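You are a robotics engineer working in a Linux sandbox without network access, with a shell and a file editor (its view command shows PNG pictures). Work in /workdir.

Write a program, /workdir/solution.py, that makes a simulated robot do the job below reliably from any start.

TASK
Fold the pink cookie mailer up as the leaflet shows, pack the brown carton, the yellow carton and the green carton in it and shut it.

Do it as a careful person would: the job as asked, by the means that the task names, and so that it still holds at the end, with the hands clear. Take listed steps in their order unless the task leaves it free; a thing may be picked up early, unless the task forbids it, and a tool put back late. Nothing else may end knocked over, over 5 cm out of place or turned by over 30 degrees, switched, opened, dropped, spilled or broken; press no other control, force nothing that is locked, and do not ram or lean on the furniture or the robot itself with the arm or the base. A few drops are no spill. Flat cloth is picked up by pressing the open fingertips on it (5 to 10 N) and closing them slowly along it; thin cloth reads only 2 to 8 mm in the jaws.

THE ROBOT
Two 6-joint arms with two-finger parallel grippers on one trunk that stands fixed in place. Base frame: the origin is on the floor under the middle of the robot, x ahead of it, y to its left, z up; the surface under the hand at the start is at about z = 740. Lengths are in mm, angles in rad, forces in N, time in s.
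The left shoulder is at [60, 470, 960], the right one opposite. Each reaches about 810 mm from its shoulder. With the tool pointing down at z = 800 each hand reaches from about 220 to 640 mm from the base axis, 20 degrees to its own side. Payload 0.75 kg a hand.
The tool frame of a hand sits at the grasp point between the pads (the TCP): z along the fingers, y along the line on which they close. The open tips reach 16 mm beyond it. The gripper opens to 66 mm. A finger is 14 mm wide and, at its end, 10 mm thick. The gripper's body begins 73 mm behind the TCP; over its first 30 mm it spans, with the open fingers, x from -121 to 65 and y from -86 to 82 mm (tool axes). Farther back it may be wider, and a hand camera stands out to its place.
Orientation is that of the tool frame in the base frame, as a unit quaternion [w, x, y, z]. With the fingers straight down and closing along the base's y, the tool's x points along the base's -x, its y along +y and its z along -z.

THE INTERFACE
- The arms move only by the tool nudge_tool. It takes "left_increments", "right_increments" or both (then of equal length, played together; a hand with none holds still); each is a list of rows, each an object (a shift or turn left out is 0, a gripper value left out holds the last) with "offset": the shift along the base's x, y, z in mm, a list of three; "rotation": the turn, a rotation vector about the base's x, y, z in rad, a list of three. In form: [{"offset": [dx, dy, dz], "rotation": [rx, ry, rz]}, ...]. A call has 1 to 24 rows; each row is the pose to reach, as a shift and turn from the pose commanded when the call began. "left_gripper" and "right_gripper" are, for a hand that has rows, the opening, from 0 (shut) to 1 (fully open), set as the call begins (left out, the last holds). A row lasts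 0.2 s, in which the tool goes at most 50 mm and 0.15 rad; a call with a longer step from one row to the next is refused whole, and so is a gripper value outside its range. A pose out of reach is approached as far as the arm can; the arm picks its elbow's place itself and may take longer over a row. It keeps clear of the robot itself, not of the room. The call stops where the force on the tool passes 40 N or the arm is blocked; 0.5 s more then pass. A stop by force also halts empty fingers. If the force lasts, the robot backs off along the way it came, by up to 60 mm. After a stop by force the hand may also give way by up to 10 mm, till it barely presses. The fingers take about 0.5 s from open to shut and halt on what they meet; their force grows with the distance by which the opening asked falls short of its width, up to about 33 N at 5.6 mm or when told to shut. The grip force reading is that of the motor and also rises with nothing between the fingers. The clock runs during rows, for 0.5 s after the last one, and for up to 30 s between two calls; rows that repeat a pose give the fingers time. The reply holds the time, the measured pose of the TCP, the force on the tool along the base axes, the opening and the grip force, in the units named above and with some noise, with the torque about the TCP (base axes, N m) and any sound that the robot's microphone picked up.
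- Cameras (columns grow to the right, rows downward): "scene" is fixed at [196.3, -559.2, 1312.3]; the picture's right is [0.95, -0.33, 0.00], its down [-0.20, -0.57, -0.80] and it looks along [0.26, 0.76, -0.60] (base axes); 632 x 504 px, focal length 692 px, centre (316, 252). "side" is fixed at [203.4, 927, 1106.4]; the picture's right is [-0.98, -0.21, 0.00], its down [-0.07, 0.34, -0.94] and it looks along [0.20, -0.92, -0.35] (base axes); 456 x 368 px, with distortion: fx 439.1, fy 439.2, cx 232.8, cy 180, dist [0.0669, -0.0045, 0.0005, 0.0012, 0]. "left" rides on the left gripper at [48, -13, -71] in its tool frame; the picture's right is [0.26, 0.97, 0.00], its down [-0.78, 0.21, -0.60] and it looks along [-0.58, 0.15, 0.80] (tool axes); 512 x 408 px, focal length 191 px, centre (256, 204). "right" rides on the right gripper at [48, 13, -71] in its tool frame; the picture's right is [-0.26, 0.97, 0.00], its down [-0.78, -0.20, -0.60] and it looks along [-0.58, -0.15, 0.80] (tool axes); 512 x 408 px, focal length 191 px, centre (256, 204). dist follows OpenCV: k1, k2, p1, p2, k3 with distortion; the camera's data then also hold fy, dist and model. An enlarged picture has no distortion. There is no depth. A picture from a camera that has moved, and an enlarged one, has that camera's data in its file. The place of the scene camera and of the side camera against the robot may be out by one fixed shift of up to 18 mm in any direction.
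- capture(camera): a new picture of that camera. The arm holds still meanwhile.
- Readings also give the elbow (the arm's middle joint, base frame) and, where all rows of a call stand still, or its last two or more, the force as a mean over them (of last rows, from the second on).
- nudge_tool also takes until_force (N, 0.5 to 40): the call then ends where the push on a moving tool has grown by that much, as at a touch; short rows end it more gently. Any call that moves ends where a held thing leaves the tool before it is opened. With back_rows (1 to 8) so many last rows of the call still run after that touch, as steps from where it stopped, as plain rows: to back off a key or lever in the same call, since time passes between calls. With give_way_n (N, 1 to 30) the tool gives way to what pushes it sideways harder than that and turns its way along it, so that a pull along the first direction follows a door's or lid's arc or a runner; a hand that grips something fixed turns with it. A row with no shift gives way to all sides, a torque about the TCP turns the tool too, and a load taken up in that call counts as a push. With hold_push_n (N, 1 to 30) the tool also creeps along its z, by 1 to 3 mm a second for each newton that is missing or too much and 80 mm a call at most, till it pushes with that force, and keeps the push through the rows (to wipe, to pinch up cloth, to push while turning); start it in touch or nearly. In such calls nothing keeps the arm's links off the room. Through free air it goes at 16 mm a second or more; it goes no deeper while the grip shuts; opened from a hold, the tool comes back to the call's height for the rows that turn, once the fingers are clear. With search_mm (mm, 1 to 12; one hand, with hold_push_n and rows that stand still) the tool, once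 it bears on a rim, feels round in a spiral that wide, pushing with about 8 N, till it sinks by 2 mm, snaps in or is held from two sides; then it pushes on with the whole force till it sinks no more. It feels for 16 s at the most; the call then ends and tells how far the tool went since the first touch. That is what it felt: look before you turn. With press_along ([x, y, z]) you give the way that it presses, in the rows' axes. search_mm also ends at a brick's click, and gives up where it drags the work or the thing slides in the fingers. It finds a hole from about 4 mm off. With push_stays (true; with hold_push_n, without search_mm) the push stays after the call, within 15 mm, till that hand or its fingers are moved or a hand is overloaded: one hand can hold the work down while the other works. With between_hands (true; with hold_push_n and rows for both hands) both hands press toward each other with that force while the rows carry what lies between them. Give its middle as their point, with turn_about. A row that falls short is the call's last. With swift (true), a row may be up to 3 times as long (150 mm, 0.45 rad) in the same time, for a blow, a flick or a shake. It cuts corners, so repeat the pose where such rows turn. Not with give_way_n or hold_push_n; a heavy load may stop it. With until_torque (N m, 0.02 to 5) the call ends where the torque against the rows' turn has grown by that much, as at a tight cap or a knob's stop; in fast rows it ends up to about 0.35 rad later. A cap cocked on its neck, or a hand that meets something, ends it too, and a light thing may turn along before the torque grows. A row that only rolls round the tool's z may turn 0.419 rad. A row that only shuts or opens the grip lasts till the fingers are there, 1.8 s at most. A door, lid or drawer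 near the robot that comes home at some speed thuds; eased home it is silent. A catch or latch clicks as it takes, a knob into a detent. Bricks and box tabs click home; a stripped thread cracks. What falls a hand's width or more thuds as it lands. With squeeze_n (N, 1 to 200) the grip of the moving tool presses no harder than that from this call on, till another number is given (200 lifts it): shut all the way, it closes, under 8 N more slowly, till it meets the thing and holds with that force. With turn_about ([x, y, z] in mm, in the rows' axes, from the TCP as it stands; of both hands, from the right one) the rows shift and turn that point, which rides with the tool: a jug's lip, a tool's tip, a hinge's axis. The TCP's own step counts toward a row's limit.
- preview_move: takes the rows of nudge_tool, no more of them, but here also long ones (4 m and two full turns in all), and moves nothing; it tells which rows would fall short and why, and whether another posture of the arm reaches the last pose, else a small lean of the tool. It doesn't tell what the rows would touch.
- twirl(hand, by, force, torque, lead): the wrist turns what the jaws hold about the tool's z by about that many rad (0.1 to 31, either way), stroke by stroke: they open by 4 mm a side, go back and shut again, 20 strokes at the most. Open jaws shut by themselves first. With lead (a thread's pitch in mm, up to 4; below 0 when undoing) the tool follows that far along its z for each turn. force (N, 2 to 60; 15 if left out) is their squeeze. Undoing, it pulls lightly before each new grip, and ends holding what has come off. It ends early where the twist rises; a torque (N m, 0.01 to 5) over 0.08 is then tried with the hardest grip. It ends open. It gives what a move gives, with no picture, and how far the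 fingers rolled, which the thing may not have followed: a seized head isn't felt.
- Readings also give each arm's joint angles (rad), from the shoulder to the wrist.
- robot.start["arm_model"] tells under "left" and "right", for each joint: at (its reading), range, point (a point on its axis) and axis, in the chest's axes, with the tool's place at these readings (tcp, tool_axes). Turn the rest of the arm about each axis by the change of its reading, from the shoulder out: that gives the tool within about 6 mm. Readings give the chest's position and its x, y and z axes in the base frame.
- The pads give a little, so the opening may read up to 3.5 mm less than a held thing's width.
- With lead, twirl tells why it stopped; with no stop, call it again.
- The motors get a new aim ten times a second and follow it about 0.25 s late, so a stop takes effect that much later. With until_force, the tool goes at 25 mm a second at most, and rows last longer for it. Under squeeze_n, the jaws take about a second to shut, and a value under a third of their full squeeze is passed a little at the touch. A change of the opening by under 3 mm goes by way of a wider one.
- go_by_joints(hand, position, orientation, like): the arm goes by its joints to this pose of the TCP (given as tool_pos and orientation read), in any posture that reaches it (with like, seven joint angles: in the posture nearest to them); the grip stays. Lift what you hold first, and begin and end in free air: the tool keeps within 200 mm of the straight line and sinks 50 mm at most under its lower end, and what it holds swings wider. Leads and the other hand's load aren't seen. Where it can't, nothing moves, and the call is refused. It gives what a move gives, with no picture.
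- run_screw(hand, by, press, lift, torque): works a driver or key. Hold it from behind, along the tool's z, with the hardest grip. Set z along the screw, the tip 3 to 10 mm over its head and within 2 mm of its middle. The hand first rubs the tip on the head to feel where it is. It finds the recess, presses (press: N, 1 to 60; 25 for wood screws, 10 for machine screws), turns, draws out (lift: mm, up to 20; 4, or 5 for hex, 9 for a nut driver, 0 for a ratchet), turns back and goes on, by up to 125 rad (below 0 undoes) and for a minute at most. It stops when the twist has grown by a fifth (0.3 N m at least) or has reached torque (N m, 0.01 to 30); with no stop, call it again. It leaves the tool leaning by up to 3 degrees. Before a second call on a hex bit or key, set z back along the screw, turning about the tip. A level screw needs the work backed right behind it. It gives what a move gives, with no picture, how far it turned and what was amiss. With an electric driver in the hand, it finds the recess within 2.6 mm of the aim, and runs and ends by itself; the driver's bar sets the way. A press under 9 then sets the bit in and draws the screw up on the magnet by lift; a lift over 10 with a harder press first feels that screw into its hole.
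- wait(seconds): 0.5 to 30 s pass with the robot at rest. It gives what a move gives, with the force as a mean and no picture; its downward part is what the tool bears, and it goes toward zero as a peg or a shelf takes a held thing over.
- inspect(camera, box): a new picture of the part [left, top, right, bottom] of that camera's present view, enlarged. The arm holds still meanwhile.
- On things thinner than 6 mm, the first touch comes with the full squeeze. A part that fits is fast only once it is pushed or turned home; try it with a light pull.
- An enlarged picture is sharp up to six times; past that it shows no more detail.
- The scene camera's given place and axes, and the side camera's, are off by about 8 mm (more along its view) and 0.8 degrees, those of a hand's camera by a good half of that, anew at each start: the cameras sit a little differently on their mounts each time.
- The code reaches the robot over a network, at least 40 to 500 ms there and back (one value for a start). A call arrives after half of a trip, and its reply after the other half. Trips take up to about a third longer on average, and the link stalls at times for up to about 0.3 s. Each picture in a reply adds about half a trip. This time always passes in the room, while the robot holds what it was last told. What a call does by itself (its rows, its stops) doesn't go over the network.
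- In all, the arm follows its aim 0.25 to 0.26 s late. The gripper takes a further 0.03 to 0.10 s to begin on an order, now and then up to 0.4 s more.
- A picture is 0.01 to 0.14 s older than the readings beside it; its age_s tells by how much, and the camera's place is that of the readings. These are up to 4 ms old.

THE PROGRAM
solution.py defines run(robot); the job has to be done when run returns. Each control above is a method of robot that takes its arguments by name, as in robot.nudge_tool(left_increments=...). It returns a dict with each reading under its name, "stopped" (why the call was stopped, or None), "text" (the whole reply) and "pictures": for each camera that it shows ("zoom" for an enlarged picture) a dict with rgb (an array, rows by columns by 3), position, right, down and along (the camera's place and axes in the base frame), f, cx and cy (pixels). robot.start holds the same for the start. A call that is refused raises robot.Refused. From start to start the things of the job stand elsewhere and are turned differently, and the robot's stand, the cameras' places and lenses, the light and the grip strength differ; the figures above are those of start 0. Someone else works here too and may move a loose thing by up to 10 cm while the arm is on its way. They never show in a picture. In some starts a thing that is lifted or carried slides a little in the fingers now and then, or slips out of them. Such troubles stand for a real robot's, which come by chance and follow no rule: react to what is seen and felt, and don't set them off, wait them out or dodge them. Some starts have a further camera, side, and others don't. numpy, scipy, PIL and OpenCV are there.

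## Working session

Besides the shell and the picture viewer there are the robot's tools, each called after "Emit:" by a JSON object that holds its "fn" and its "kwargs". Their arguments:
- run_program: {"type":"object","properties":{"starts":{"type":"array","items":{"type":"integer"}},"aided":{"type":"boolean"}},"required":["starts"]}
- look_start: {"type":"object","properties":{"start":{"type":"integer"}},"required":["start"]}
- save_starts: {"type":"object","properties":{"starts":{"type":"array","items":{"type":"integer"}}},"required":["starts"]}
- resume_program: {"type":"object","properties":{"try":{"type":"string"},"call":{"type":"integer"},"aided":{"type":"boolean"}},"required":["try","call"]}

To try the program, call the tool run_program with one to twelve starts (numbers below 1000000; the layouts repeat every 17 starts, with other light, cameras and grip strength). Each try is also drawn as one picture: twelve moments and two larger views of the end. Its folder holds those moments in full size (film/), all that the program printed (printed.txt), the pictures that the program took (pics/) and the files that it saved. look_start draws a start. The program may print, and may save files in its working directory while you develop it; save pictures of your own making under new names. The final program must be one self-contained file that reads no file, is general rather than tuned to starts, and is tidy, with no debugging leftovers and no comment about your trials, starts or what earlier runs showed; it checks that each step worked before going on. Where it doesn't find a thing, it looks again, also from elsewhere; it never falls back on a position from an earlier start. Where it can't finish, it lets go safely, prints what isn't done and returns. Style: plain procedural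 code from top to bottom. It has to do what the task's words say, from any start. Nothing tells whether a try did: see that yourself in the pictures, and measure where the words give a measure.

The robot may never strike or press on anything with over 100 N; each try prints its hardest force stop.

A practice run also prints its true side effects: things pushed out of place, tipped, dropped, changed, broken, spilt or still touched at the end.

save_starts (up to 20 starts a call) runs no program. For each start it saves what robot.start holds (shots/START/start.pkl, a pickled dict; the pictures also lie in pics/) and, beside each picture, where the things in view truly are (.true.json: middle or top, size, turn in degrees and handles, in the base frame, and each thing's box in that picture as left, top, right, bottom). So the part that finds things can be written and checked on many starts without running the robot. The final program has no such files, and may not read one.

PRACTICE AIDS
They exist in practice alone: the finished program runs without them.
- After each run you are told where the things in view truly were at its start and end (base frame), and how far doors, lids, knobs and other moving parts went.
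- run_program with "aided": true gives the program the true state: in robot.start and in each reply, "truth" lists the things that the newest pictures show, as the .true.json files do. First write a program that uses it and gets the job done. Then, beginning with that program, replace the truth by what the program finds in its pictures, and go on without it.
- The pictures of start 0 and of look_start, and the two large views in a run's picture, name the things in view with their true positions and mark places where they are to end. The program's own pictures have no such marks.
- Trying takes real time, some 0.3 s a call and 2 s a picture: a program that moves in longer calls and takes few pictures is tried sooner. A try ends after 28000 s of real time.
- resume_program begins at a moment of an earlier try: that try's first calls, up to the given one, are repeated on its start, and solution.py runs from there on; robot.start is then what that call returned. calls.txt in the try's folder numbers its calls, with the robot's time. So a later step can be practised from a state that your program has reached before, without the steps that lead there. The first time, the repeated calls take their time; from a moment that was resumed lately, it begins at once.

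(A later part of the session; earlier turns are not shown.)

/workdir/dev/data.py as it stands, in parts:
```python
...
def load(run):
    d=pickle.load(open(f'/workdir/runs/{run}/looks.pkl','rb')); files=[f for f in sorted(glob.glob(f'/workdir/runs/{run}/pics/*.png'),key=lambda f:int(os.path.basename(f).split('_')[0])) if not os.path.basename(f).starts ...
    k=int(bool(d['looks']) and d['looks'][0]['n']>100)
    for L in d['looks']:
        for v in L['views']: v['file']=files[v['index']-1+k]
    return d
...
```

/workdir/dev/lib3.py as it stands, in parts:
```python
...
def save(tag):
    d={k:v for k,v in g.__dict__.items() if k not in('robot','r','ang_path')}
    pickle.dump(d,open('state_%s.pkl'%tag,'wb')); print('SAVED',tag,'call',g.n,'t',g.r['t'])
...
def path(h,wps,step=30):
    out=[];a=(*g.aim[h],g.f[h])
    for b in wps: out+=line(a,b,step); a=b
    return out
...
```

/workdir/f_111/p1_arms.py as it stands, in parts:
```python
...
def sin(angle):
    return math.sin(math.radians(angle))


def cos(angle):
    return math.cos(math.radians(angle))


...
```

View /workdir/v/s.png

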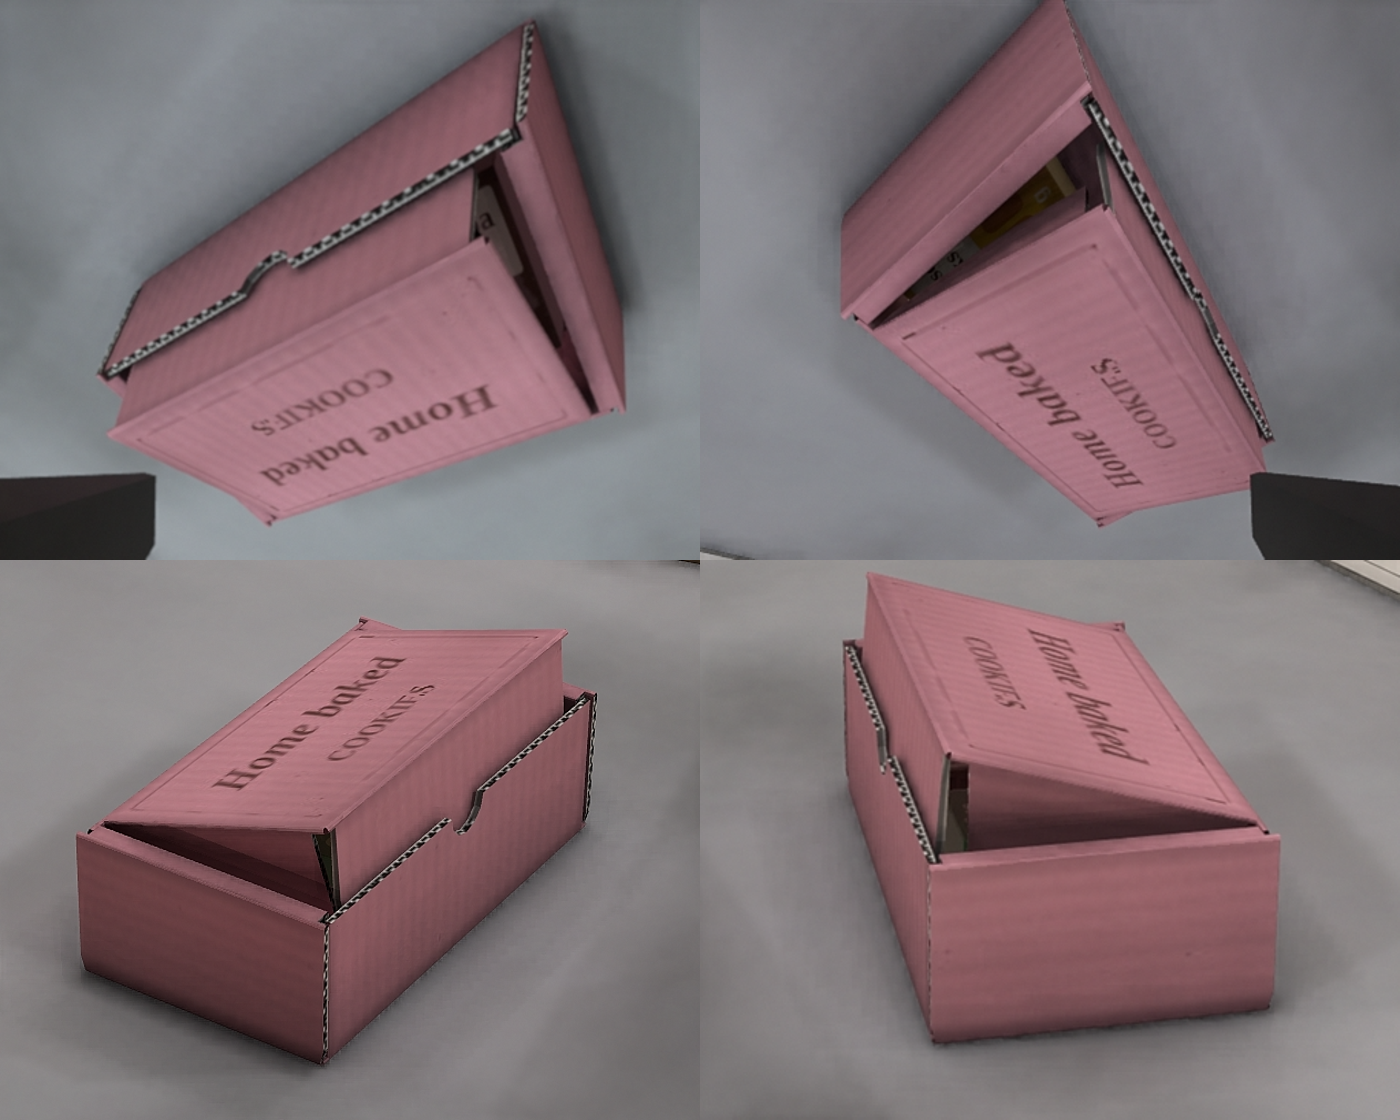

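```bash
cd /workdir; cat dev/data.py; cat > dev/cpos.py <<'E'
import sys,glob,pickle,numpy as np
sys.path.insert(0,'/workdir/dev')
for r in sorted(glob.glob('/workdir/runs/'+sys.argv[1])):
    try: L=pickle.load(open(r+'/looks.pkl','rb'))['looks']
    except Exception as e: print(r,e); continue
    out=[];last=None
    for l in L:
        if l['kind']!='track' or not l['step'].startswith(('pack','fold_flaps right')): continue
        T=l['T'];m=T['pink cookie mailer'];a=np.radians(m['yaw']+90);R=np.array([[np.cos(a),np.sin(a)],[-np.sin(a),np.cos(a)]])
        s=''
        for c in('brown','yellow','green'):
            t=T.get(c+' carton')
            if not t: continue
            p=R@(np.array(t['centre'][:2])-m['centre'][:2]); y=(t['yaw']-m['yaw']+90)%180-90
            if abs(p[1])<90 and abs(p[0])<50 and t['centre'][2]<775: s+=f" {c[0]}({p[0]:.0f},{p[1]:.0f},{y:.0f}°,t{t['tilt']})"
        if len(l['views'])>=3 and 'look_after' in l['caller']:
            w=[T.get(h+' lid wing',{}).get('now',0) for h in('left','right')]
            out.append(l['step'][5:8]+s+(f' W{w[0]:.0f}/{w[1]:.0f}' if 'flaps' in l['step'] else ''))
    print(r.split('/')[-1][3:],' | '.join(out))
E
python3 dev/cpos.py '11[12]_*'
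```

```text
import sys,pickle,glob,os,numpy as np,cv2,time
src=''.join(open(f).read() for f in sorted(glob.glob('/workdir/f/p?_*.py'))); exec(compile(src,'solution.py','exec'))
np.set_printoptions(precision=1,suppress=True,linewidth=200)
def load(run):
    d=pickle.load(open(f'/workdir/runs/{run}/looks.pkl','rb')); files=[f for f in sorted(glob.glob(f'/workdir/runs/{run}/pics/*.png'),key=lambda f:int(os.path.basename(f).split('_')[0])) if not os.path.basename(f).startswith('000')]
    k=int(bool(d['looks']) and d['looks'][0]['n']>100)
    for L in d['looks']:
        for v in L['views']: v['file']=files[v['index']-1+k]
    return d
def views_of(L): return [dict(v,rgb=cv2.imread(v['file'])[...,::-1].copy()) for v in L['views']]
def sheet(out,ims,cols,w=400):
    h=int(w*0.8); ims=[cv2.resize(i,(w,h),interpolation=cv2.INTER_AREA) for i in ims]; ims+=[ims[0]*0]*(-len(ims)%cols)
    cv2.imwrite(out,np.vstack([np.hstack(ims[i:i+cols]) for i in range(0,len(ims),cols)])[...,::-1])
def true_xy(L,c,yaw):
    o,p,a=L['off']; return vec(*(p+rz(a)[:2,:2]@(vec(*c[:2])-o)),yaw+a)
_start17 bro b(7,45,1°,t0) | yel b(7,43,1°,t0) y(11,-46,0°,t0) | gre b(6,41,1°,t0) y(10,-48,-1°,t0) g(10,-6,0°,t0) | fla b(7,43,0°,t0) y(11,-45,-1°,t0) g(11,-5,0°,t0) W97/97
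_start18 bro b(2,43,1°,t0) | yel b(3,42,1°,t0) y(4,-43,-1°,t0) | gre b(3,46,0°,t0) y(4,-49,0°,t0) g(7,-1,0°,t0) | fla b(2,45,0°,t0) y(6,-49,1°,t0) g(6,-3,1°,t0) W98/98
_start19 bro b(8,42,2°,t0) | yel b(7,41,2°,t0) y(12,-45,0°,t0) | gre b(9,55,1°,t0) y(12,-46,1°,t0) g(5,3,0°,t0) | fla b(10,55,0°,t0) y(13,-45,0°,t0) g(7,3,0°,t0) W100/98
_start20 bro b(8,40,1°,t0) | yel b(7,38,2°,t0) y(5,-42,0°,t0) | gre b(8,38,0°,t0) y(7,-47,0°,t0) g(7,-7,0°,t0) | fla b(9,38,1°,t0) y(8,-48,2°,t0) g(7,-7,0°,t0) W98/98
_start23 bro b(5,44,-1°,t0) | yel b(5,43,0°,t0) y(10,-46,0°,t0) | gre b(5,42,-1°,t0) y(12,-61,5°,t0) g(9,-7,0°,t0) | fla b(6,41,-1°,t0) y(10,-60,2°,t0) g(9,-7,1°,t0) W98/98
_start24 bro b(3,43,1°,t0) | yel b(2,42,2°,t0) y(7,-39,0°,t0) | gre b(3,46,1°,t0) y(7,-47,1°,t0) g(1,1,1°,t0) | fla b(3,47,1°,t0) y(8,-46,1°,t0) g(2,2,1°,t0) W99/99
_start27 bro b(2,46,2°,t0) | yel b(4,50,1°,t0) y(10,-34,-1°,t0) | gre b(4,50,1°,t0) y(10,-34,-1°,t0) | gre b(4,53,0°,t0) y(13,-33,-1°,t0) g(2,17,-76°,t90) | fla b(4,53,0°,t0) y(12,-35,-1°,t0) g(2,15,-77°,t90) W98/99
_start28 bro b(9,44,1°,t0) | yel b(9,44,1°,t0) | yel b(8,43,1°,t0) y(7,-43,0°,t0) | gre b(9,41,1°,t0) y(9,-65,0°,t0) g(9,-7,1°,t0) | fla b(8,41,0°,t0) y(7,-60,-1°,t0) g(8,-5,0°,t0) W97/99
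_start21 bro b(1,42,2°,t0) | yel b(0,41,2°,t0) y(10,-44,0°,t0) | gre b(1,56,-2°,t0) y(8,-63,0°,t0) g(7,-2,0°,t0) | fla b(1,58,-2°,t0) y(8,-60,0°,t0) g(7,1,0°,t0) W99/99
_start22 
_start25 bro b(7,43,5°,t0) | yel b(8,44,5°,t0) y(7,-38,-1°,t0) | gre b(8,59,0°,t0) y(10,-58,3°,t0) g(6,2,0°,t0) | fla b(7,58,1°,t0) y(10,-57,3°,t0) g(5,2,1°,t0) W98/99
_start26 bro b(6,47,2°,t0) | yel b(5,45,1°,t0) y(9,-44,-1°,t0) | gre b(7,63,-1°,t0) y(10,-48,0°,t0) g(9,3,1°,t0) | fla b(7,63,-1°,t0) y(10,-47,0°,t0) g(9,3,0°,t0) W99/98
_start30 bro b(6,42,2°,t0) | yel b(6,39,2°,t0) y(9,-47,-1°,t0) | gre b(6,39,2°,t0) y(9,-47,-1°,t0) | gre b(5,53,0°,t0) y(9,-63,3°,t0) g(2,-5,1°,t0) | fla b(5,56,0°,t0) y(9,-59,1°,t0) g(2,-3,1°,t0) W98/99
_start31 bro b(7,43,1°,t0) | yel b(8,42,2°,t0) y(7,-45,0°,t0) | gre b(8,56,-1°,t0) y(9,-58,-5°,t0) g(8,-1,0°,t0) | fla b(8,55,0°,t0) y(10,-58,-4°,t0) g(8,-1,1°,t0) W98/98
_start32 
_start33 bro b(8,35,2°,t0) | yel b(7,34,2°,t0) y(9,-44,0°,t0) | gre b(8,55,0°,t0) y(9,-46,1°,t0) g(10,-2,1°,t0) | fla b(9,55,-2°,t0) y(9,-46,0°,t0) g(10,-1,0°,t0) W97/97
```

```bash
cd /workdir; cat runs/112_start32/printed.txt | cut -c1-200; ls runs/112_start32/pics | head -30 | tr '\n' ' '; python3 - <<'E'
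from PIL import Image
import glob
fs=sorted(glob.glob('/workdir/runs/112_start32/pics/*.png'))
fs=[f for f in fs if not f.split('/')[-1].startswith('000')][:6]
print(fs)
W=Image.new('RGB',(1500,800))
for k,f in enumerate(fs): W.paste(Image.open(f).convert('RGB').resize((500,400)),((k%3)*500,(k//3)*400))
W.save('/workdir/v/s.png')
E
```

```text
calibrate: the left camera saw too little
calibrate: the left camera saw too little
calibrate: the left camera saw too little
END 81 t143 real 02:06+219 pics 33 cpu 0 |  [590. 375.  -4.]
000_left.json 000_left.png 000_right.json 000_right.png 000_scene.json 000_scene.png 000_side.json 000_side.png 002_scene.json 002_scene.png 004_left.json 004_left.png 007_left.json 007_left.png 009_left.json 009_left.png 012_left.json 012_left.png 014_left.json 014_left.png 018_left.json 018_left.png 020_left.json 020_left.png 023_left.json 023_left.png 025_left.json 025_left.png 026_zoom.json 026_zoom.png ['/workdir/runs/112_start32/pics/002_scene.png', '/workdir/runs/112_start32/pics/004_left.png', '/workdir/runs/112_start32/pics/007_left.png', '/workdir/runs/112_start32/pics/009_left.png', '/workdir/runs/112_start32/pics/012_left.png', '/workdir/runs/112_start32/pics/014_left.png']
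```

View /workdir/v/s.png

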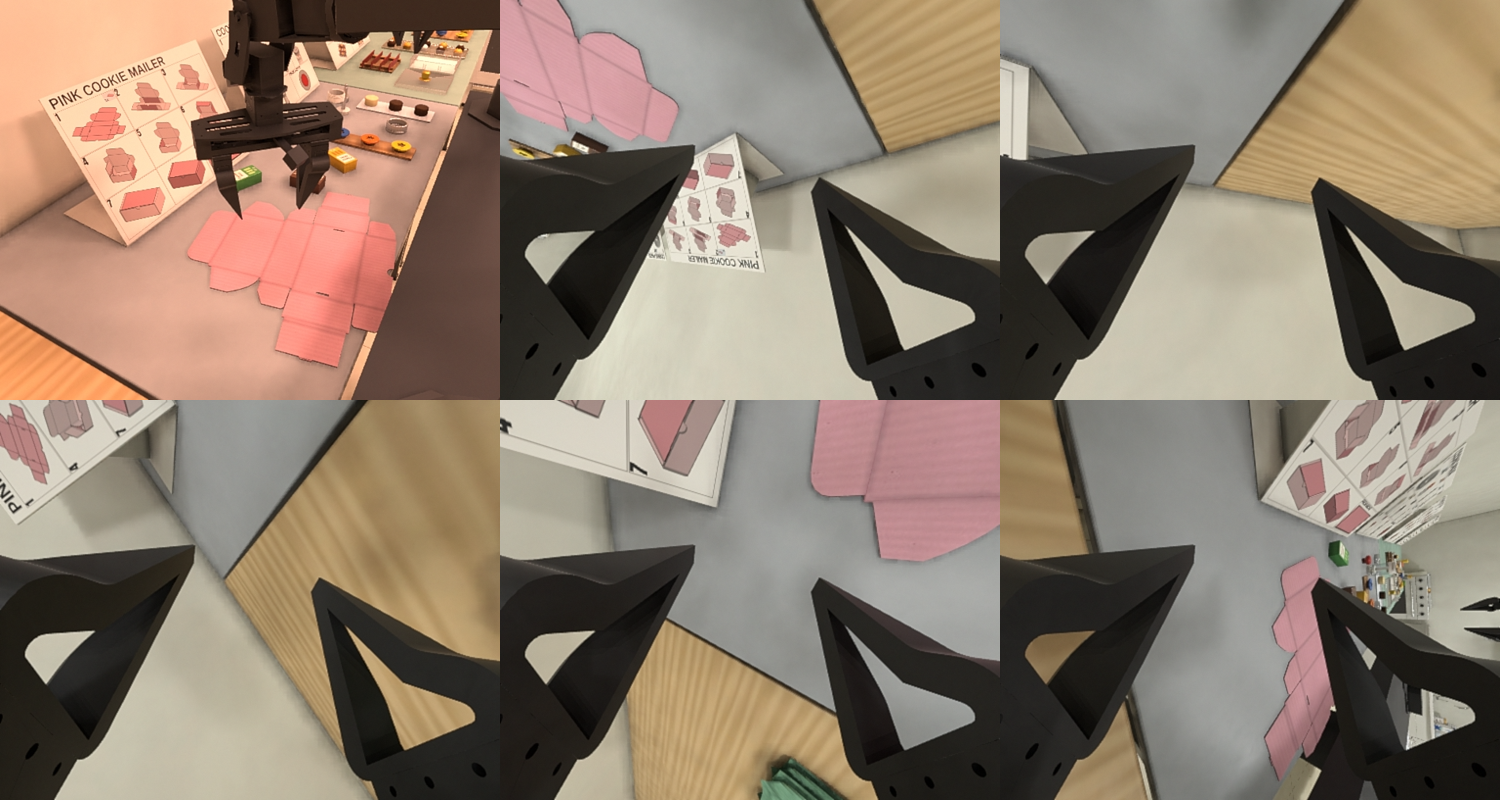

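Emit:
{"fn": "save_starts", "kwargs": {"starts": [100,101,102,103,104,105,106,107,108,109,110,111,112,113,114,115,116,117,118,119]}}

```text
shots/100: start.pkl, pics/000_scene.true.json, pics/000_right.true.json, pics/000_left.true.json, pics/000_side.true.json
shots/101: start.pkl, pics/000_scene.true.json, pics/000_right.true.json, pics/000_left.true.json, pics/000_side.true.json
shots/102: start.pkl, pics/000_scene.true.json, pics/000_right.true.json, pics/000_left.true.json, pics/000_side.true.json
shots/103: start.pkl, pics/000_scene.true.json, pics/000_right.true.json, pics/000_left.true.json, pics/000_side.true.json
shots/104: start.pkl, pics/000_scene.true.json, pics/000_right.true.json, pics/000_left.true.json, pics/000_side.true.json
shots/105: start.pkl, pics/000_scene.true.json, pics/000_right.true.json, pics/000_left.true.json, pics/000_side.true.json
shots/106: start.pkl, pics/000_scene.true.json, pics/000_right.true.json, pics/000_left.true.json, pics/000_side.true.json
shots/107: start.pkl, pics/000_scene.true.json, pics/000_right.true.json, pics/000_left.true.json, pics/000_side.true.json
shots/108: start.pkl, pics/000_scene.true.json, pics/000_right.true.json, pics/000_left.true.json, pics/000_side.true.json
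shots/109: start.pkl, pics/000_scene.true.json, pics/000_right.true.json, pics/000_left.true.json, pics/000_side.true.json
shots/110: start.pkl, pics/000_scene.true.json, pics/000_right.true.json, pics/000_left.true.json, pics/000_side.true.json
shots/111: start.pkl, pics/000_scene.true.json, pics/000_right.true.json, pics/000_left.true.json, pics/000_side.true.json
shots/112: start.pkl, pics/000_scene.true.json, pics/000_right.true.json, pics/000_left.true.json, pics/000_side.true.json
shots/113: start.pkl, pics/000_scene.true.json, pics/000_right.true.json, pics/000_left.true.json, pics/000_side.true.json
shots/114: start.pkl, pics/000_scene.true.json, pics/000_right.true.json, pics/000_left.true.json, pics/000_side.true.json
shots/115: start.pkl, pics/000_scene.true.json, pics/000_right.true.json, pics/000_left.true.json, pics/000_side.true.json
shots/116: start.pkl, pics/000_scene.true.json, pics/000_right.true.json, pics/000_left.true.json, pics/000_side.true.json
shots/117: start.pkl, pics/000_scene.true.json, pics/000_right.true.json, pics/000_left.true.json, pics/000_side.true.json
shots/118: start.pkl, pics/000_scene.true.json, pics/000_right.true.json, pics/000_left.true.json, pics/000_side.true.json
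shots/119: start.pkl, pics/000_scene.true.json, pics/000_right.true.json, pics/000_left.true.json, pics/000_side.true.json
```

```bash
cd /workdir; ls shots; ls shots/100 shots/100/pics; cat runs/112_start22/printed.txt | cut -c1-220; sed -n '/==== shut_side/,$p' runs/112_start22/trace.txt | cut -c1-230 | head -75
```

```text
0
1
10
100
101
102
103
104
105
106
107
108
109
11
110
111
112
113
114
115
116
117
118
119
12
13
14
15
16
17
18
19
2
20
23
24
27
28
3
30
31
32
33
4
5
6
7
8
9
shots/100:
pics
start.pkl

shots/100/pics:
000_left.json
000_left.png
000_left.true.json
000_right.json
000_right.png
000_right.true.json
000_scene.json
000_scene.png
000_scene.true.json
000_side.json
000_side.png
000_side.true.json
cal 49 111.5 [368.7 148.1 -12.2] ['scene', 'side'] off [5.7 1.1] -0.2
96 t206  [369 148 -12] > slide_blank
115 t242  [331 138  21] > rfb
   STOP 131 t276 scoop_front:1507<raise_front_and_back:1541 l tip[   
raise_front_and_back: stopped in row 16 (left hand): the force on the tool passed its limit at 40 N (the readings are from after the stop); the commanded pose is now the measured one
145 t296 front=13 [342 146  23] > slide_blank
164 t327 lfe=5 rfe=3 [320 136  25] > rfb
225 t445 front=38 back=70 lfe=-2 [394  21   6] > crease_front
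243 t489 front=84 lfe=-20 rfe=-1 [413  25  16] > fold_ears left
273 t553 back=74 lfe=85 lbe=82 [377  21   1] > fold_ears right
303 t618 rfe=95 rbe=87 [375  19  -1] > shut_side left
   365 track True lt 118/36 li -2/69
365 t708 back=80 lo=43 lt=118 [366  19   1] > shut_side left
422 t792 lo=47 lt=43 li=64 [363  21   1] > shut_side left
END 422 t792 real 02:06+1413 pics 122 cpu 19 | front=83 back=80 lfe=82 lbe=81 lo=47 lt=43 li=64 rfe=94 rbe=87 rt=3 [362.7  20.9   1.3]
==== shut_side left
304 t623 pinch_lid:1683<shut_side:1788 r tip[  85.5 -169.6  145.9] err[1.2 0.  0. ] F[-4.5 -2.1  2.3] w50.0 
305 t624 pinch_lid:1684<shut_side:1788 r tip[  82.3 -144.8   97.7] err[-0.3  0.3  1.7] F[-4.8 -1.7  2.8] w50.0 
308 t627 pinch_lid:1686<shut_side:1788 r tip[ 77.  -62.1  79.4] err[ 0.1 -0.1  0.1] F[-4.  -2.3  2.1] w50.0 
309 t629 pinch_lid:1688<shut_side:1788 r tip[ 76.7 -61.7  77.6] err[-0.2  0.3 -1.7] F[-1.6 -1.7  4.5] w2.5 
310 t630 pinch_lid:1690<shut_side:1788 r tip[ 76.7 -61.7  77.6] err[-0.2  0.3 -1.7] F[-0.6 -1.3  7.1] w2.5 
311 t630 look:1189<pinch_lid:1693 l tip[-49.  105.2 222.2] err[1.1 0.3 2.3] F[-2.7  4.6 -0.3] w65.6 
      true [374.3  18.1  -1.2]
      TRUE front=83 back=70 rfe=93 rbe=85
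      front=85 back=70 lfe=86 lbe=81 rfe=95 rbe=87 rw=4 [376.4  16.8  -0.5]
315 t635 tip_over:1718<shut_side:1790 l tip[  1.1 264.8  88.7] err[-0.9 -0.2 -1.3] F[ 2.  -0.4  1.6] w0.0 
316 t637 tip_over:1719<shut_side:1790 r tip[ 80.7 -76.6 101.7] err[ 1.7 -0.7 -0.4] F[0.7 0.9 0.6] w2.5 
317 t639 tip_over:1720<shut_side:1790 l tip[  2.1 192.6  29.5] err[ 0.1  0.6 -0.5] F[-4.2  2.5  2.1] w0.0 
318 t641 tip_over:1721<shut_side:1790 l tip[  1.1 176.9  32.4] err[-0.8  0.4 -2.4] F[-0.7  0.7 -4.4] w0.0 r tip[ 79.2 -60.2  77.3] err[ 0.2 -0.   0.5] F[-0.7 -0.7 -1.5] w2.5 
319 t643 right_back_wall:1702<shut_side:1792 r tip[ 80.6 -60.3  77.2] err[ 1.6 -0.1  0.4] F[ 8.3 -2.8 15.2] w2.5 
320 t646 right_back_wall:1703<shut_side:1792 r tip[ 45.9 -58.5  81.7] err[-4.2  1.7  0. ] F[ 3.5 -3.5 12.4] w2.5 
321 t647 right_back_wall:1710<shut_side:1792 r tip[ 52.3 -60.6  81.6] err[-5.   1.3 -0. ] F[-1.4 -3.9 16.5] w2.5 
322 t648 right_back_wall:1710<shut_side:1792 r tip[ 53.9 -60.3  81.8] err[-5.2  1.6  0.1] F[-3.4 -5.9 17.7] w2.5 
323 t654 roll_side:1726<shut_side:1796 l tip[-2.2 87.8 88. ] err[4.2 2.2 1.3] F[-1.4  6.8  3.6] w0.0 
324 t655 roll_side:1727<shut_side:1796 l tip[ -4.9 110.1  88.4] err[ 1.4 -1.9  1.4] F[ 2.9 -5.2  1.2] w52.3 
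325 t659 roll_side:1728<shut_side:1796 l tip[ 0.3 71.9 18.5] err[ 0.7 -2.1  0.5] F[-2.6  2.4  2.5] w52.9 
326 t660 click_side:1754<shut_side:1797 l tip[ 1.9 77.9 17.5] err[ 1.9 -2.1 -2.5] F[-2.7  3.8  1.7] w38.0 stopped in row 3 (left hand): the held thing left the tool; the commanded pose is now the measured one
327 t661 click_side:1754<shut_side:1797 l tip[ 2.5 76.7 22.7] err[ 2.4 -3.2  2.7] F[ 3.1 -4.7 -3.3] w36.4 r tip[ 54.8 -60.   81.7] err[-4.4  1.9  0. ] F[ 5.5 -0.8 14.2] w2.6 
328 t662 click_side:1754<shut_side:1797 l tip[ 3.4 83.3 23.8] err[ 3.3 -1.7  0.8] F[-1.5  2.1 -0.4] w22.4 stopped in row 2 (left hand): the held thing left the tool; the commanded pose is now the measured one
329 t664 click_side:1754<shut_side:1797 l tip[ 2.9 82.3 24.8] err[ 2.8 -2.6  1.8] F[ 3.5 -3.1  0.4] w22.4 r tip[ 54.9 -60.6  81.5] err[-4.2  1.3 -0.1] F[ 4.6 -1.3 13.4] w2.6 
330 t665 click_side:1754<shut_side:1797 l tip[ 3.  88.9 24.4] err[ 2.9 -0.1 -1.6] F[ 4.2 -4.3 -2.3] w8.5 
331 t667 click_side:1755<shut_side:1797 l tip[ 2.2 89.1 24.4] err[ 2.1  0.1 -1.6] F[ 4.6 -5.8  7. ] w8.6 
332 t668 click_side:1757<shut_side:1797 l tip[ 1.6 90.2 23.4] err[ 1.6  1.1 -2.6] F[ 3.  -2.7  4.7] w8.8 
333 t668 click_side:1758<shut_side:1797 l tip[ 1.6 90.2 23.4] err[ 1.6  1.1 -0.6] F[ 2.1 -3.   7.5] w8.8 
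334 t669 click_side:1757<shut_side:1797 l tip[ 0.5 89.2 22.7] err[ 0.4  0.2 -1.3] F[ 1.7 -1.9 13.5] w9.1 
335 t670 click_side:1758<shut_side:1797 l tip[ 0.1 89.7 22.2] err[0.  0.7 1.2] F[ 0.3  0.5 14.8] w9.1 
336 t671 click_side:1757<shut_side:1797 l tip[ 0.4 89.1 22.3] err[0.3 0.  1.2] F[ 1.1 -2.8 11.8] w9.2 
337 t672 click_side:1758<shut_side:1797 l tip[ 0.3 89.  20.9] err[ 0.2 -0.   2.9] F[-0.6 -0.4 11.9] w9.1 
338 t674 click_side:1759<shut_side:1797 l tip[ 1.3 81.5 23.8] err[ 1.1 -5.4  5.7] F[ 0.3  0.1 -1.8] w34.3 
339 t675 click_side:1754<shut_side:1797 l tip[ 1.4 77.2 26.1] err[ 1.3 -2.8  6.1] F[-3.1  7.4  1.6] w34.3 
340 t677 click_side:1754<shut_side:1797 l tip[ 2.6 81.2 27.5] err[ 2.5 -3.6  4.5] F[0.4 0.9 0.7] w23.7 
341 t678 click_side:1754<shut_side:1797 l tip[ 3.9 87.5 27.4] err[ 3.9 -1.5  1.4] F[ 4.3 -4.6 -4.2] w8.5 
342 t679 click_side:1755<shut_side:1797 l tip[ 3.5 87.2 27.5] err[ 3.4 -1.7  1.5] F[ 6.3 -6.3 13.9] w8.5 
343 t681 click_side:1757<shut_side:1797 l tip[ 3.4 87.3 27.3] err[ 3.3 -1.6  1.3] F[ 6.  -6.5 12.9] w9.0 
344 t682 click_side:1758<shut_side:1797 l tip[ 4.1 88.  27.3] err[ 4.  -1.   3.3] F[ 4.9 -3.6 13.7] w9.0 
345 t683 click_side:1757<shut_side:1797 l tip[ 3.4 87.4 26.1] err[ 3.2 -1.5  2. ] F[ 3.6 -4.6 13.9] w9.0 
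346 t684 click_side:1758<shut_side:1797 l tip[ 3.5 87.4 25.9] err[ 3.4 -1.5  4.9] F[ 2.4 -3.9 15.1] w9.1 
347 t686 click_side:1757<shut_side:1797 l tip[ 3.5 88.3 25. ] err[ 3.3 -0.6  4. ] F[ 3.  -3.9 11.3] w9.2 
348 t687 click_side:1758<shut_side:1797 l tip[ 3.  87.5 21. ] err[ 2.8 -1.4  3. ] F[ 3.5 -3.5  9.4] w9.4 
349 t688 click_side:1759<shut_side:1797 l tip[ 0.8 82.3 22.8] err[ 0.6 -4.6  4.8] F[-0.8  0.7 -2.3] w34.3 
350 t690 click_side:1762<shut_side:1797 l tip[ -8.8  84.9 103.2] err[ 1.1 -4.   3.2] F[-0.6  1.2 -2.9] w34.1 
351 t691 press_side:1768<shut_side:1798 l tip[-1.1 83.7 89.1] err[ 1.6 -4.1  9.1] F[-1.4  3.5  1.1] w0.1 
352 t693 press_side:1769<shut_side:1798 l tip[-0.8 84.5 66. ] err[ 2.  -3.4  4. ] F[ 1.8 -1.7 10.9] w0.1 
353 t694 press_side:1770<shut_side:1798 l tip[-0.4 85.4 65.5] err[ 2.5 -2.5  3.5] F[ 6.6 -6.8 18.4] w0.1 
354 t696 press_side:1771<shut_side:1798 l tip[  1.3  85.3 106.3] err[ 4.1 -2.6  4.3] F[-0.9  1.3 -2.9] w0.1 
355 t698 press_side:1772<shut_side:1798 l tip[  0.7 170.1 148.3] err[ 3.6 -7.6  6.2] F[ 4.6 -5.  -1. ] w0.1 
356 t699 unpinch:1406<shut_side:1799 r tip[ 64.7 -60.   91.5] err[5.3 1.9 9.7] F[-0.9 -0.3 -2.7] w50.4 
357 t700 unpinch:1407<shut_side:1799 r tip[  64.8 -147.9  110.3] err[4.7 2.  9.7] F[ 3.8  2.8 -4. ] w50.4 
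358 t702 unpinch:1408<shut_side:1799 r tip[  64.  -188.8  161.4] err[ 4.   1.1 10.8] F[ 4.6  2.1 -2.6] w50.4 
359 t703 regain:223<look:1189 
360 t704 regain:223<look:1189 
361 t708 look:1189<look_after:2231 l tip[-50.5 103.7 221.1] err[-0.5 -1.2  1.2] F[ 3.2 -4.   0.3] w65.7 r tip[ -46.9 -106.4  217. ] err[ 1.1  0.4 -1.7] F[-0.4 -0.4 -2.3] w66.0 
      true [365.3  18.1  -0.2]
      TRUE lfe=84 lbe=79 lo=47 lt=36 li=69 rfe=93 rbe=85
      front=81 back=80 lfe=85 lbe=80 lo=43 lt=118 rfe=95 rbe=86 rt=3 [366.2  18.9   0.5]
==== shut_side left
366 t719 pinch_lid:1683<shut_side:1788 r tip[  70.2 -169.7  152.4] err[ 0.9 -0.1  2.8] F[-2.   0.4  2.1] w50.0 
367 t720 pinch_lid:1684<shut_side:1788 r tip[  67.4 -146.7  101. ] err[-1.  -1.6  1.4] F[-4.6 -1.2  2.2] w50.0 
370 t723 pinch_lid:1686<shut_side:1788 r tip[ 64.7 -62.2  83.9] err[-0.7 -0.2  1.8] F[-3.3 -2.7  1.6] w50.0 
371 t725 settle:383<pinch_lid:1687 r tip[ 66.3 -62.4  82. ] err[ 0.9 -0.4 -0.2] F[-4.  -3.1  1.8] w50.0 
372 t726 pinch_lid:1688<shut_side:1788 r tip[ 64.9 -61.8  80.7] err[-0.5  0.2 -1.5] F[-0.9  0.2  7.2] w2.5 
373 t727 pinch_lid:1690<shut_side:1788 r tip[ 64.9 -61.8  80.7] err[-0.5  0.2 -1.5] F[3.3 1.7 8.4] w2.5 
374 t728 look:1189<pinch_lid:1693 l tip[-47.1 104.4 220.5] err[ 1.  -1.6  0.6] F[ 3.5 -3.1  0.1] w65.7 
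      true [365.3  18.1  -0.2]
      TRUE front=81 back=78 rfe=93 rbe=85
      front=81 back=79 lfe=85 lbe=79 lo=42 lt=111 li=-3 rfe=93 rbe=85 [367.3  18.2   0.4]
378 t731 right_back_wall:1702<shut_side:1792 r tip[ 64.5 -61.7  81. ] err[-2.   0.1  0.6] F[ 0.2 -1.9 17.3] w2.5 
379 t733 right_back_wall:1703<shut_side:1792 r tip[ 46.9 -61.   82.6] err[-3.2  0.8  0.9] F[ 5.3 -1.6 12.8] w2.5 
380 t734 right_back_wall:1710<shut_side:1792 r tip[ 51.8 -62.4  82.8] err[-4.5  0.1  1. ] F[-2.4 -6.7 19.5] w2.5 
381 t735 right_back_wall:1710<shut_side:1792 r tip[ 54.6 -62.2  82.3] err[-4.1  0.3  0.5] F[-2.8 -6.1 19.8] w2.5 
```

```bash
cd /workdir; sed -n '/==== shut_side/,$p' runs/112_start22/trace.txt | cut -c1-200 | sed -n '76,100p'; echo; echo GOOD; sed -n '/==== shut_side left/,/==== shut_side right/p' runs/112_start21/trace.txt | cut -c1-200 | sed -n '10,40p'; grep -h "right_back_wall" runs/11[12]_*/trace.txt | awk '{print}' | wc -l
```

```text
382 t739 roll_side_again:1740<shut_side:1794 l tip[-10.5 152.9  97.9] err[1.8 0.4 0.2] F[ 1.5 -0.6  1.7] w43.3 
383 t741 roll_side_again:1741<shut_side:1794 l tip[ -6.2 110.5  49.1] err[-0.3 -6.8 11.6] F[-8.6  5.5 16.1] w44.2 
384 t744 roll_side_again:1742<shut_side:1794 l tip[-6.4 72.  50.4] err[-0.3  1.2 -0.7] F[-4.2  5.   2.1] w44.2 
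385 t746 roll_side_again:1743<shut_side:1794 l tip[-5.9 74.1 49.4] err[-0.9  1.1 -0.6] F[-4.   5.9  0.9] w52.3 
386 t748 roll_side_again:1744<shut_side:1794 l tip[-0.4 73.6 19.4] err[ 0.1 -0.4  1.4] F[-2.8  4.1  1.9] w52.0 
387 t750 click_side:1754<shut_side:1797 l tip[ 0.3 79.3 18.6] err[ 0.3 -0.7 -1.4] F[ 2.4 -6.3 -2.1] w36.0 
388 t751 click_side:1754<shut_side:1797 l tip[ 0.2 84.1 22. ] err[ 0.2 -0.9 -1. ] F[ 2.9 -6.9 -3.1] w20.3 
389 t752 click_side:1754<shut_side:1797 l tip[-0.1 88.6 22.5] err[-0.1 -0.4 -3.5] F[ 2.9 -9.  -3.1] w8.2 
390 t753 click_side:1755<shut_side:1797 l tip[-0.3 89.6 21.6] err[-0.3  0.6 -4.4] F[ 2.9 -6.  10.8] w8.2 
391 t754 click_side:1757<shut_side:1797 l tip[-0.7 89.5 21.5] err[-0.6  0.4 -4.5] F[ 4.9 -5.4 12.9] w8.7 
392 t755 click_side:1758<shut_side:1797 l tip[-0.7 89.9 21.1] err[-0.7  0.8 -2.9] F[ 2.2 -5.5 16.2] w8.7 
393 t756 click_side:1757<shut_side:1797 l tip[-0.8 90.  20.7] err[-0.8  1.  -3.3] F[ 2.5 -5.  14.9] w9.1 
394 t757 click_side:1758<shut_side:1797 l tip[-0.4 89.7 20.6] err[-0.4  0.7 -0.4] F[ 0.8 -2.9 16.4] w9.2 
395 t758 click_side:1757<shut_side:1797 l tip[-1.7 90.1 16.4] err[-1.7  1.1 -4.5] F[ 1.7 -5.8  9.4] w9.0 
396 t759 click_side:1758<shut_side:1797 l tip[-2.  90.4 14.6] err[-1.9  1.3 -3.4] F[ 0.6 -4.6 12. ] w9.3 
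397 t760 click_side:1759<shut_side:1797 l tip[-1.1 87.1 15.7] err[-1.1 -0.1 -2.3] F[-0.6 -0.5 -3.3] w34.4 
398 t762 click_side:1754<shut_side:1797 l tip[-0.4 79.8 20.4] err[-0.4 -0.2  0.4] F[-3.5  4.2  0.9] w36.2 
399 t763 click_side:1754<shut_side:1797 l tip[-1.  84.8 22. ] err[-0.9 -0.2 -1. ] F[ 4.7 -6.6 -3. ] w22.2 
400 t764 click_side:1754<shut_side:1797 l tip[-1.1 89.2 21.8] err[-1.   0.2 -4.2] F[ 4.3 -8.9 -3.8] w8.4 
401 t766 click_side:1755<shut_side:1797 l tip[-1.  90.  21.5] err[-1.   0.9 -4.5] F[  6.3 -10.1  11.2] w8.4 
402 t766 click_side:1757<shut_side:1797 l tip[-0.8 90.1 21.5] err[-0.7  1.  -4.5] F[  6.3 -11.8  12.2] w8.7 
403 t767 click_side:1758<shut_side:1797 l tip[-1.3 90.8 21. ] err[-1.2  1.7 -3. ] F[ 3.1 -7.8 13.4] w8.7 
404 t769 click_side:1757<shut_side:1797 l tip[-1.  89.9 20.5] err[-0.9  0.9 -3.5] F[ 4.  -5.  14.8] w8.8 
405 t770 click_side:1758<shut_side:1797 l tip[-1.  90.3 20.1] err[-1.   1.3 -0.9] F[ 1.4 -5.2 15.6] w8.9 
406 t771 click_side:1757<shut_side:1797 l tip[-0.9 90.1 19.7] err[-0.9  1.1 -1.3] F[ 1.7 -6.7 10.4] w9.2 

GOOD
      TRUE front=86 back=73 lbe=83 rfe=88 rbe=84
      front=85 back=73 lfe=88 lbe=84 rfe=89 rbe=86 rw=3 rt=3 [376.6  18.9   0. ]
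298 t716 tip_over:1718<shut_side:1790 l tip[  0.9 265.9  90.9] err[-1.   1.   0.8] F[ 0.8 -1.   1.2] w0.2 
299 t718 tip_over:1719<shut_side:1790 r tip[ 74.1 -75.1 104.7] err[-0.7  0.  -1.2] F[1.9 0.3 0. ] w2.5 
300 t720 tip_over:1720<shut_side:1790 l tip[ -0.3 192.7  30.3] err[-2.2  0.9  0.2] F[-3.6  1.4  2.7] w0.2 
301 t723 tip_over:1721<shut_side:1790 l tip[  0.7 177.5  33.4] err[-1.1  1.1 -1.4] F[-1.2  1.  -2.9] w0.2 r tip[ 75.5 -58.   82.1] err[0.7 0.8 1.7] F[ 0.5  0.3 -3.1] w2.5 
302 t725 right_back_wall:1702<shut_side:1792 r tip[ 74.6 -59.2  79.4] err[-0.3 -0.5 -1. ] F[ 8.3  0.3 15.7] w2.5 
303 t728 right_back_wall:1703<shut_side:1792 r tip[ 48.  -58.5  83.4] err[-2.   0.2 -0.3] F[ 6.5 -1.2 12.7] w2.5 
304 t729 right_back_wall:1710<shut_side:1792 r tip[ 51.  -58.4  83.4] err[-4.1  0.7 -0.3] F[-1.3 -6.6 17.8] w2.5 
305 t730 right_back_wall:1710<shut_side:1792 r tip[ 54.4 -58.3  83.1] err[-3.6  0.8 -0.6] F[-2.2 -6.2 18.5] w2.5 
306 t736 roll_side:1726<shut_side:1796 l tip[-2.4 90.8 88.7] err[4.2 5.1 2.1] F[-0.7  8.   2.6] w0.2 
307 t738 roll_side:1727<shut_side:1796 l tip[ -4.9 111.   89.9] err[ 1.6 -1.1  2.9] F[ 4.  -5.1  0.9] w51.7 
308 t742 roll_side:1728<shut_side:1796 l tip[-1.4 73.2 20.4] err[-0.8 -0.9  2.4] F[-4.   3.   3.7] w51.7 
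309 t744 click_side:1754<shut_side:1797 l tip[-0.2 78.2 18.9] err[-0.1 -2.  -1. ] F[-0.1 -0.6  0.9] w35.7 stopped in row 3 (left hand): the held thing left the tool; the commanded pose is now the meas
310 t745 click_side:1754<shut_side:1797 l tip[ 1.  77.9 17.3] err[ 0.9 -2.  -2.8] F[ 3.2 -4.2  0.2] w36.2 r tip[ 57.1 -57.4  83. ] err[-1.2  1.7 -0.7] F[ 3.3 -4.5 17. ] w2.4 
311 t747 click_side:1754<shut_side:1797 l tip[ 2.3 85.4 16.8] err[ 2.1  0.5 -6.2] F[ 4.7 -3.8 -5. ] w21.9 
312 t748 click_side:1754<shut_side:1797 l tip[ 2.5 91.2 20.3] err[ 2.5  2.2 -5.7] F[ 4.5 -3.3 -4.5] w8.9 
313 t750 click_side:1755<shut_side:1797 l tip[ 2.4 91.1 19.9] err[ 2.4  2.1 -6.1] F[ 6.8 -4.2 16. ] w8.9 
314 t751 click_side:1757<shut_side:1797 l tip[ 2.2 91.4 20.3] err[ 2.1  2.4 -5.7] F[ 3.5 -3.  11.7] w8.7 
315 t752 click_side:1758<shut_side:1797 l tip[ 2.2 91.4 20.3] err[ 2.1  2.4 -3.7] F[ 4.3 -2.  14.3] w8.7 
316 t754 click_side:1757<shut_side:1797 l tip[ 2.  91.6 20.1] err[ 2.   2.6 -3.9] F[ 3.2 -1.9 10.3] w9.2 
317 t755 click_side:1758<shut_side:1797 l tip[ 2.4 91.2 19.3] err[ 2.3  2.3 -1.7] F[ 2.1  1.  14.1] w9.0 heard: click
318 t757 click_side:1757<shut_side:1797 l tip[ 1.6 91.9 16.5] err[ 1.5  2.9 -4.5] F[ 2.6 -2.  10.2] w9.1 
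319 t758 click_side:1758<shut_side:1797 l tip[ 1.4 91.7 14. ] err[ 1.3  2.7 -4. ] F[ 2.2 -3.1 10.6] w9.8 
320 t760 click_side:1759<shut_side:1797 l tip[ 2.4 84.5 17. ] err[ 2.3 -2.4 -1.1] F[ 0.   1.  -3.2] w34.4 
321 t762 click_side:1762<shut_side:1797 l tip[-8.2 84.8 98.1] err[ 1.7 -4.1 -2. ] F[ 0.1  0.6 -2.7] w34.4 
322 t763 press_side:1768<shut_side:1798 l tip[-0.7 84.  81.8] err[ 2.2 -3.8  1.7] F[-1.8  2.2  1.8] w0.0 
323 t766 press_side:1769<shut_side:1798 l tip[-0.8 85.  61.9] err[ 2.  -2.7 -0.1] F[ 4.  -5.1 15.4] w0.0 
324 t767 press_side:1770<shut_side:1798 l tip[-0.8 85.  61.9] err[ 2.  -2.7 -0.1] F[ 7.  -9.3 17.1] w0.0 
325 t769 press_side:1771<shut_side:1798 l tip[-1.1 84.7 99.9] err[ 1.9 -3.1 -2.2] F[ 0.   0.3 -3. ] w0.0 
326 t771 press_side:1772<shut_side:1798 l tip[ -0.7 174.4 141. ] err[ 2.2 -3.3 -1. ] F[ 4.2 -3.  -1.4] w0.0 
69
```

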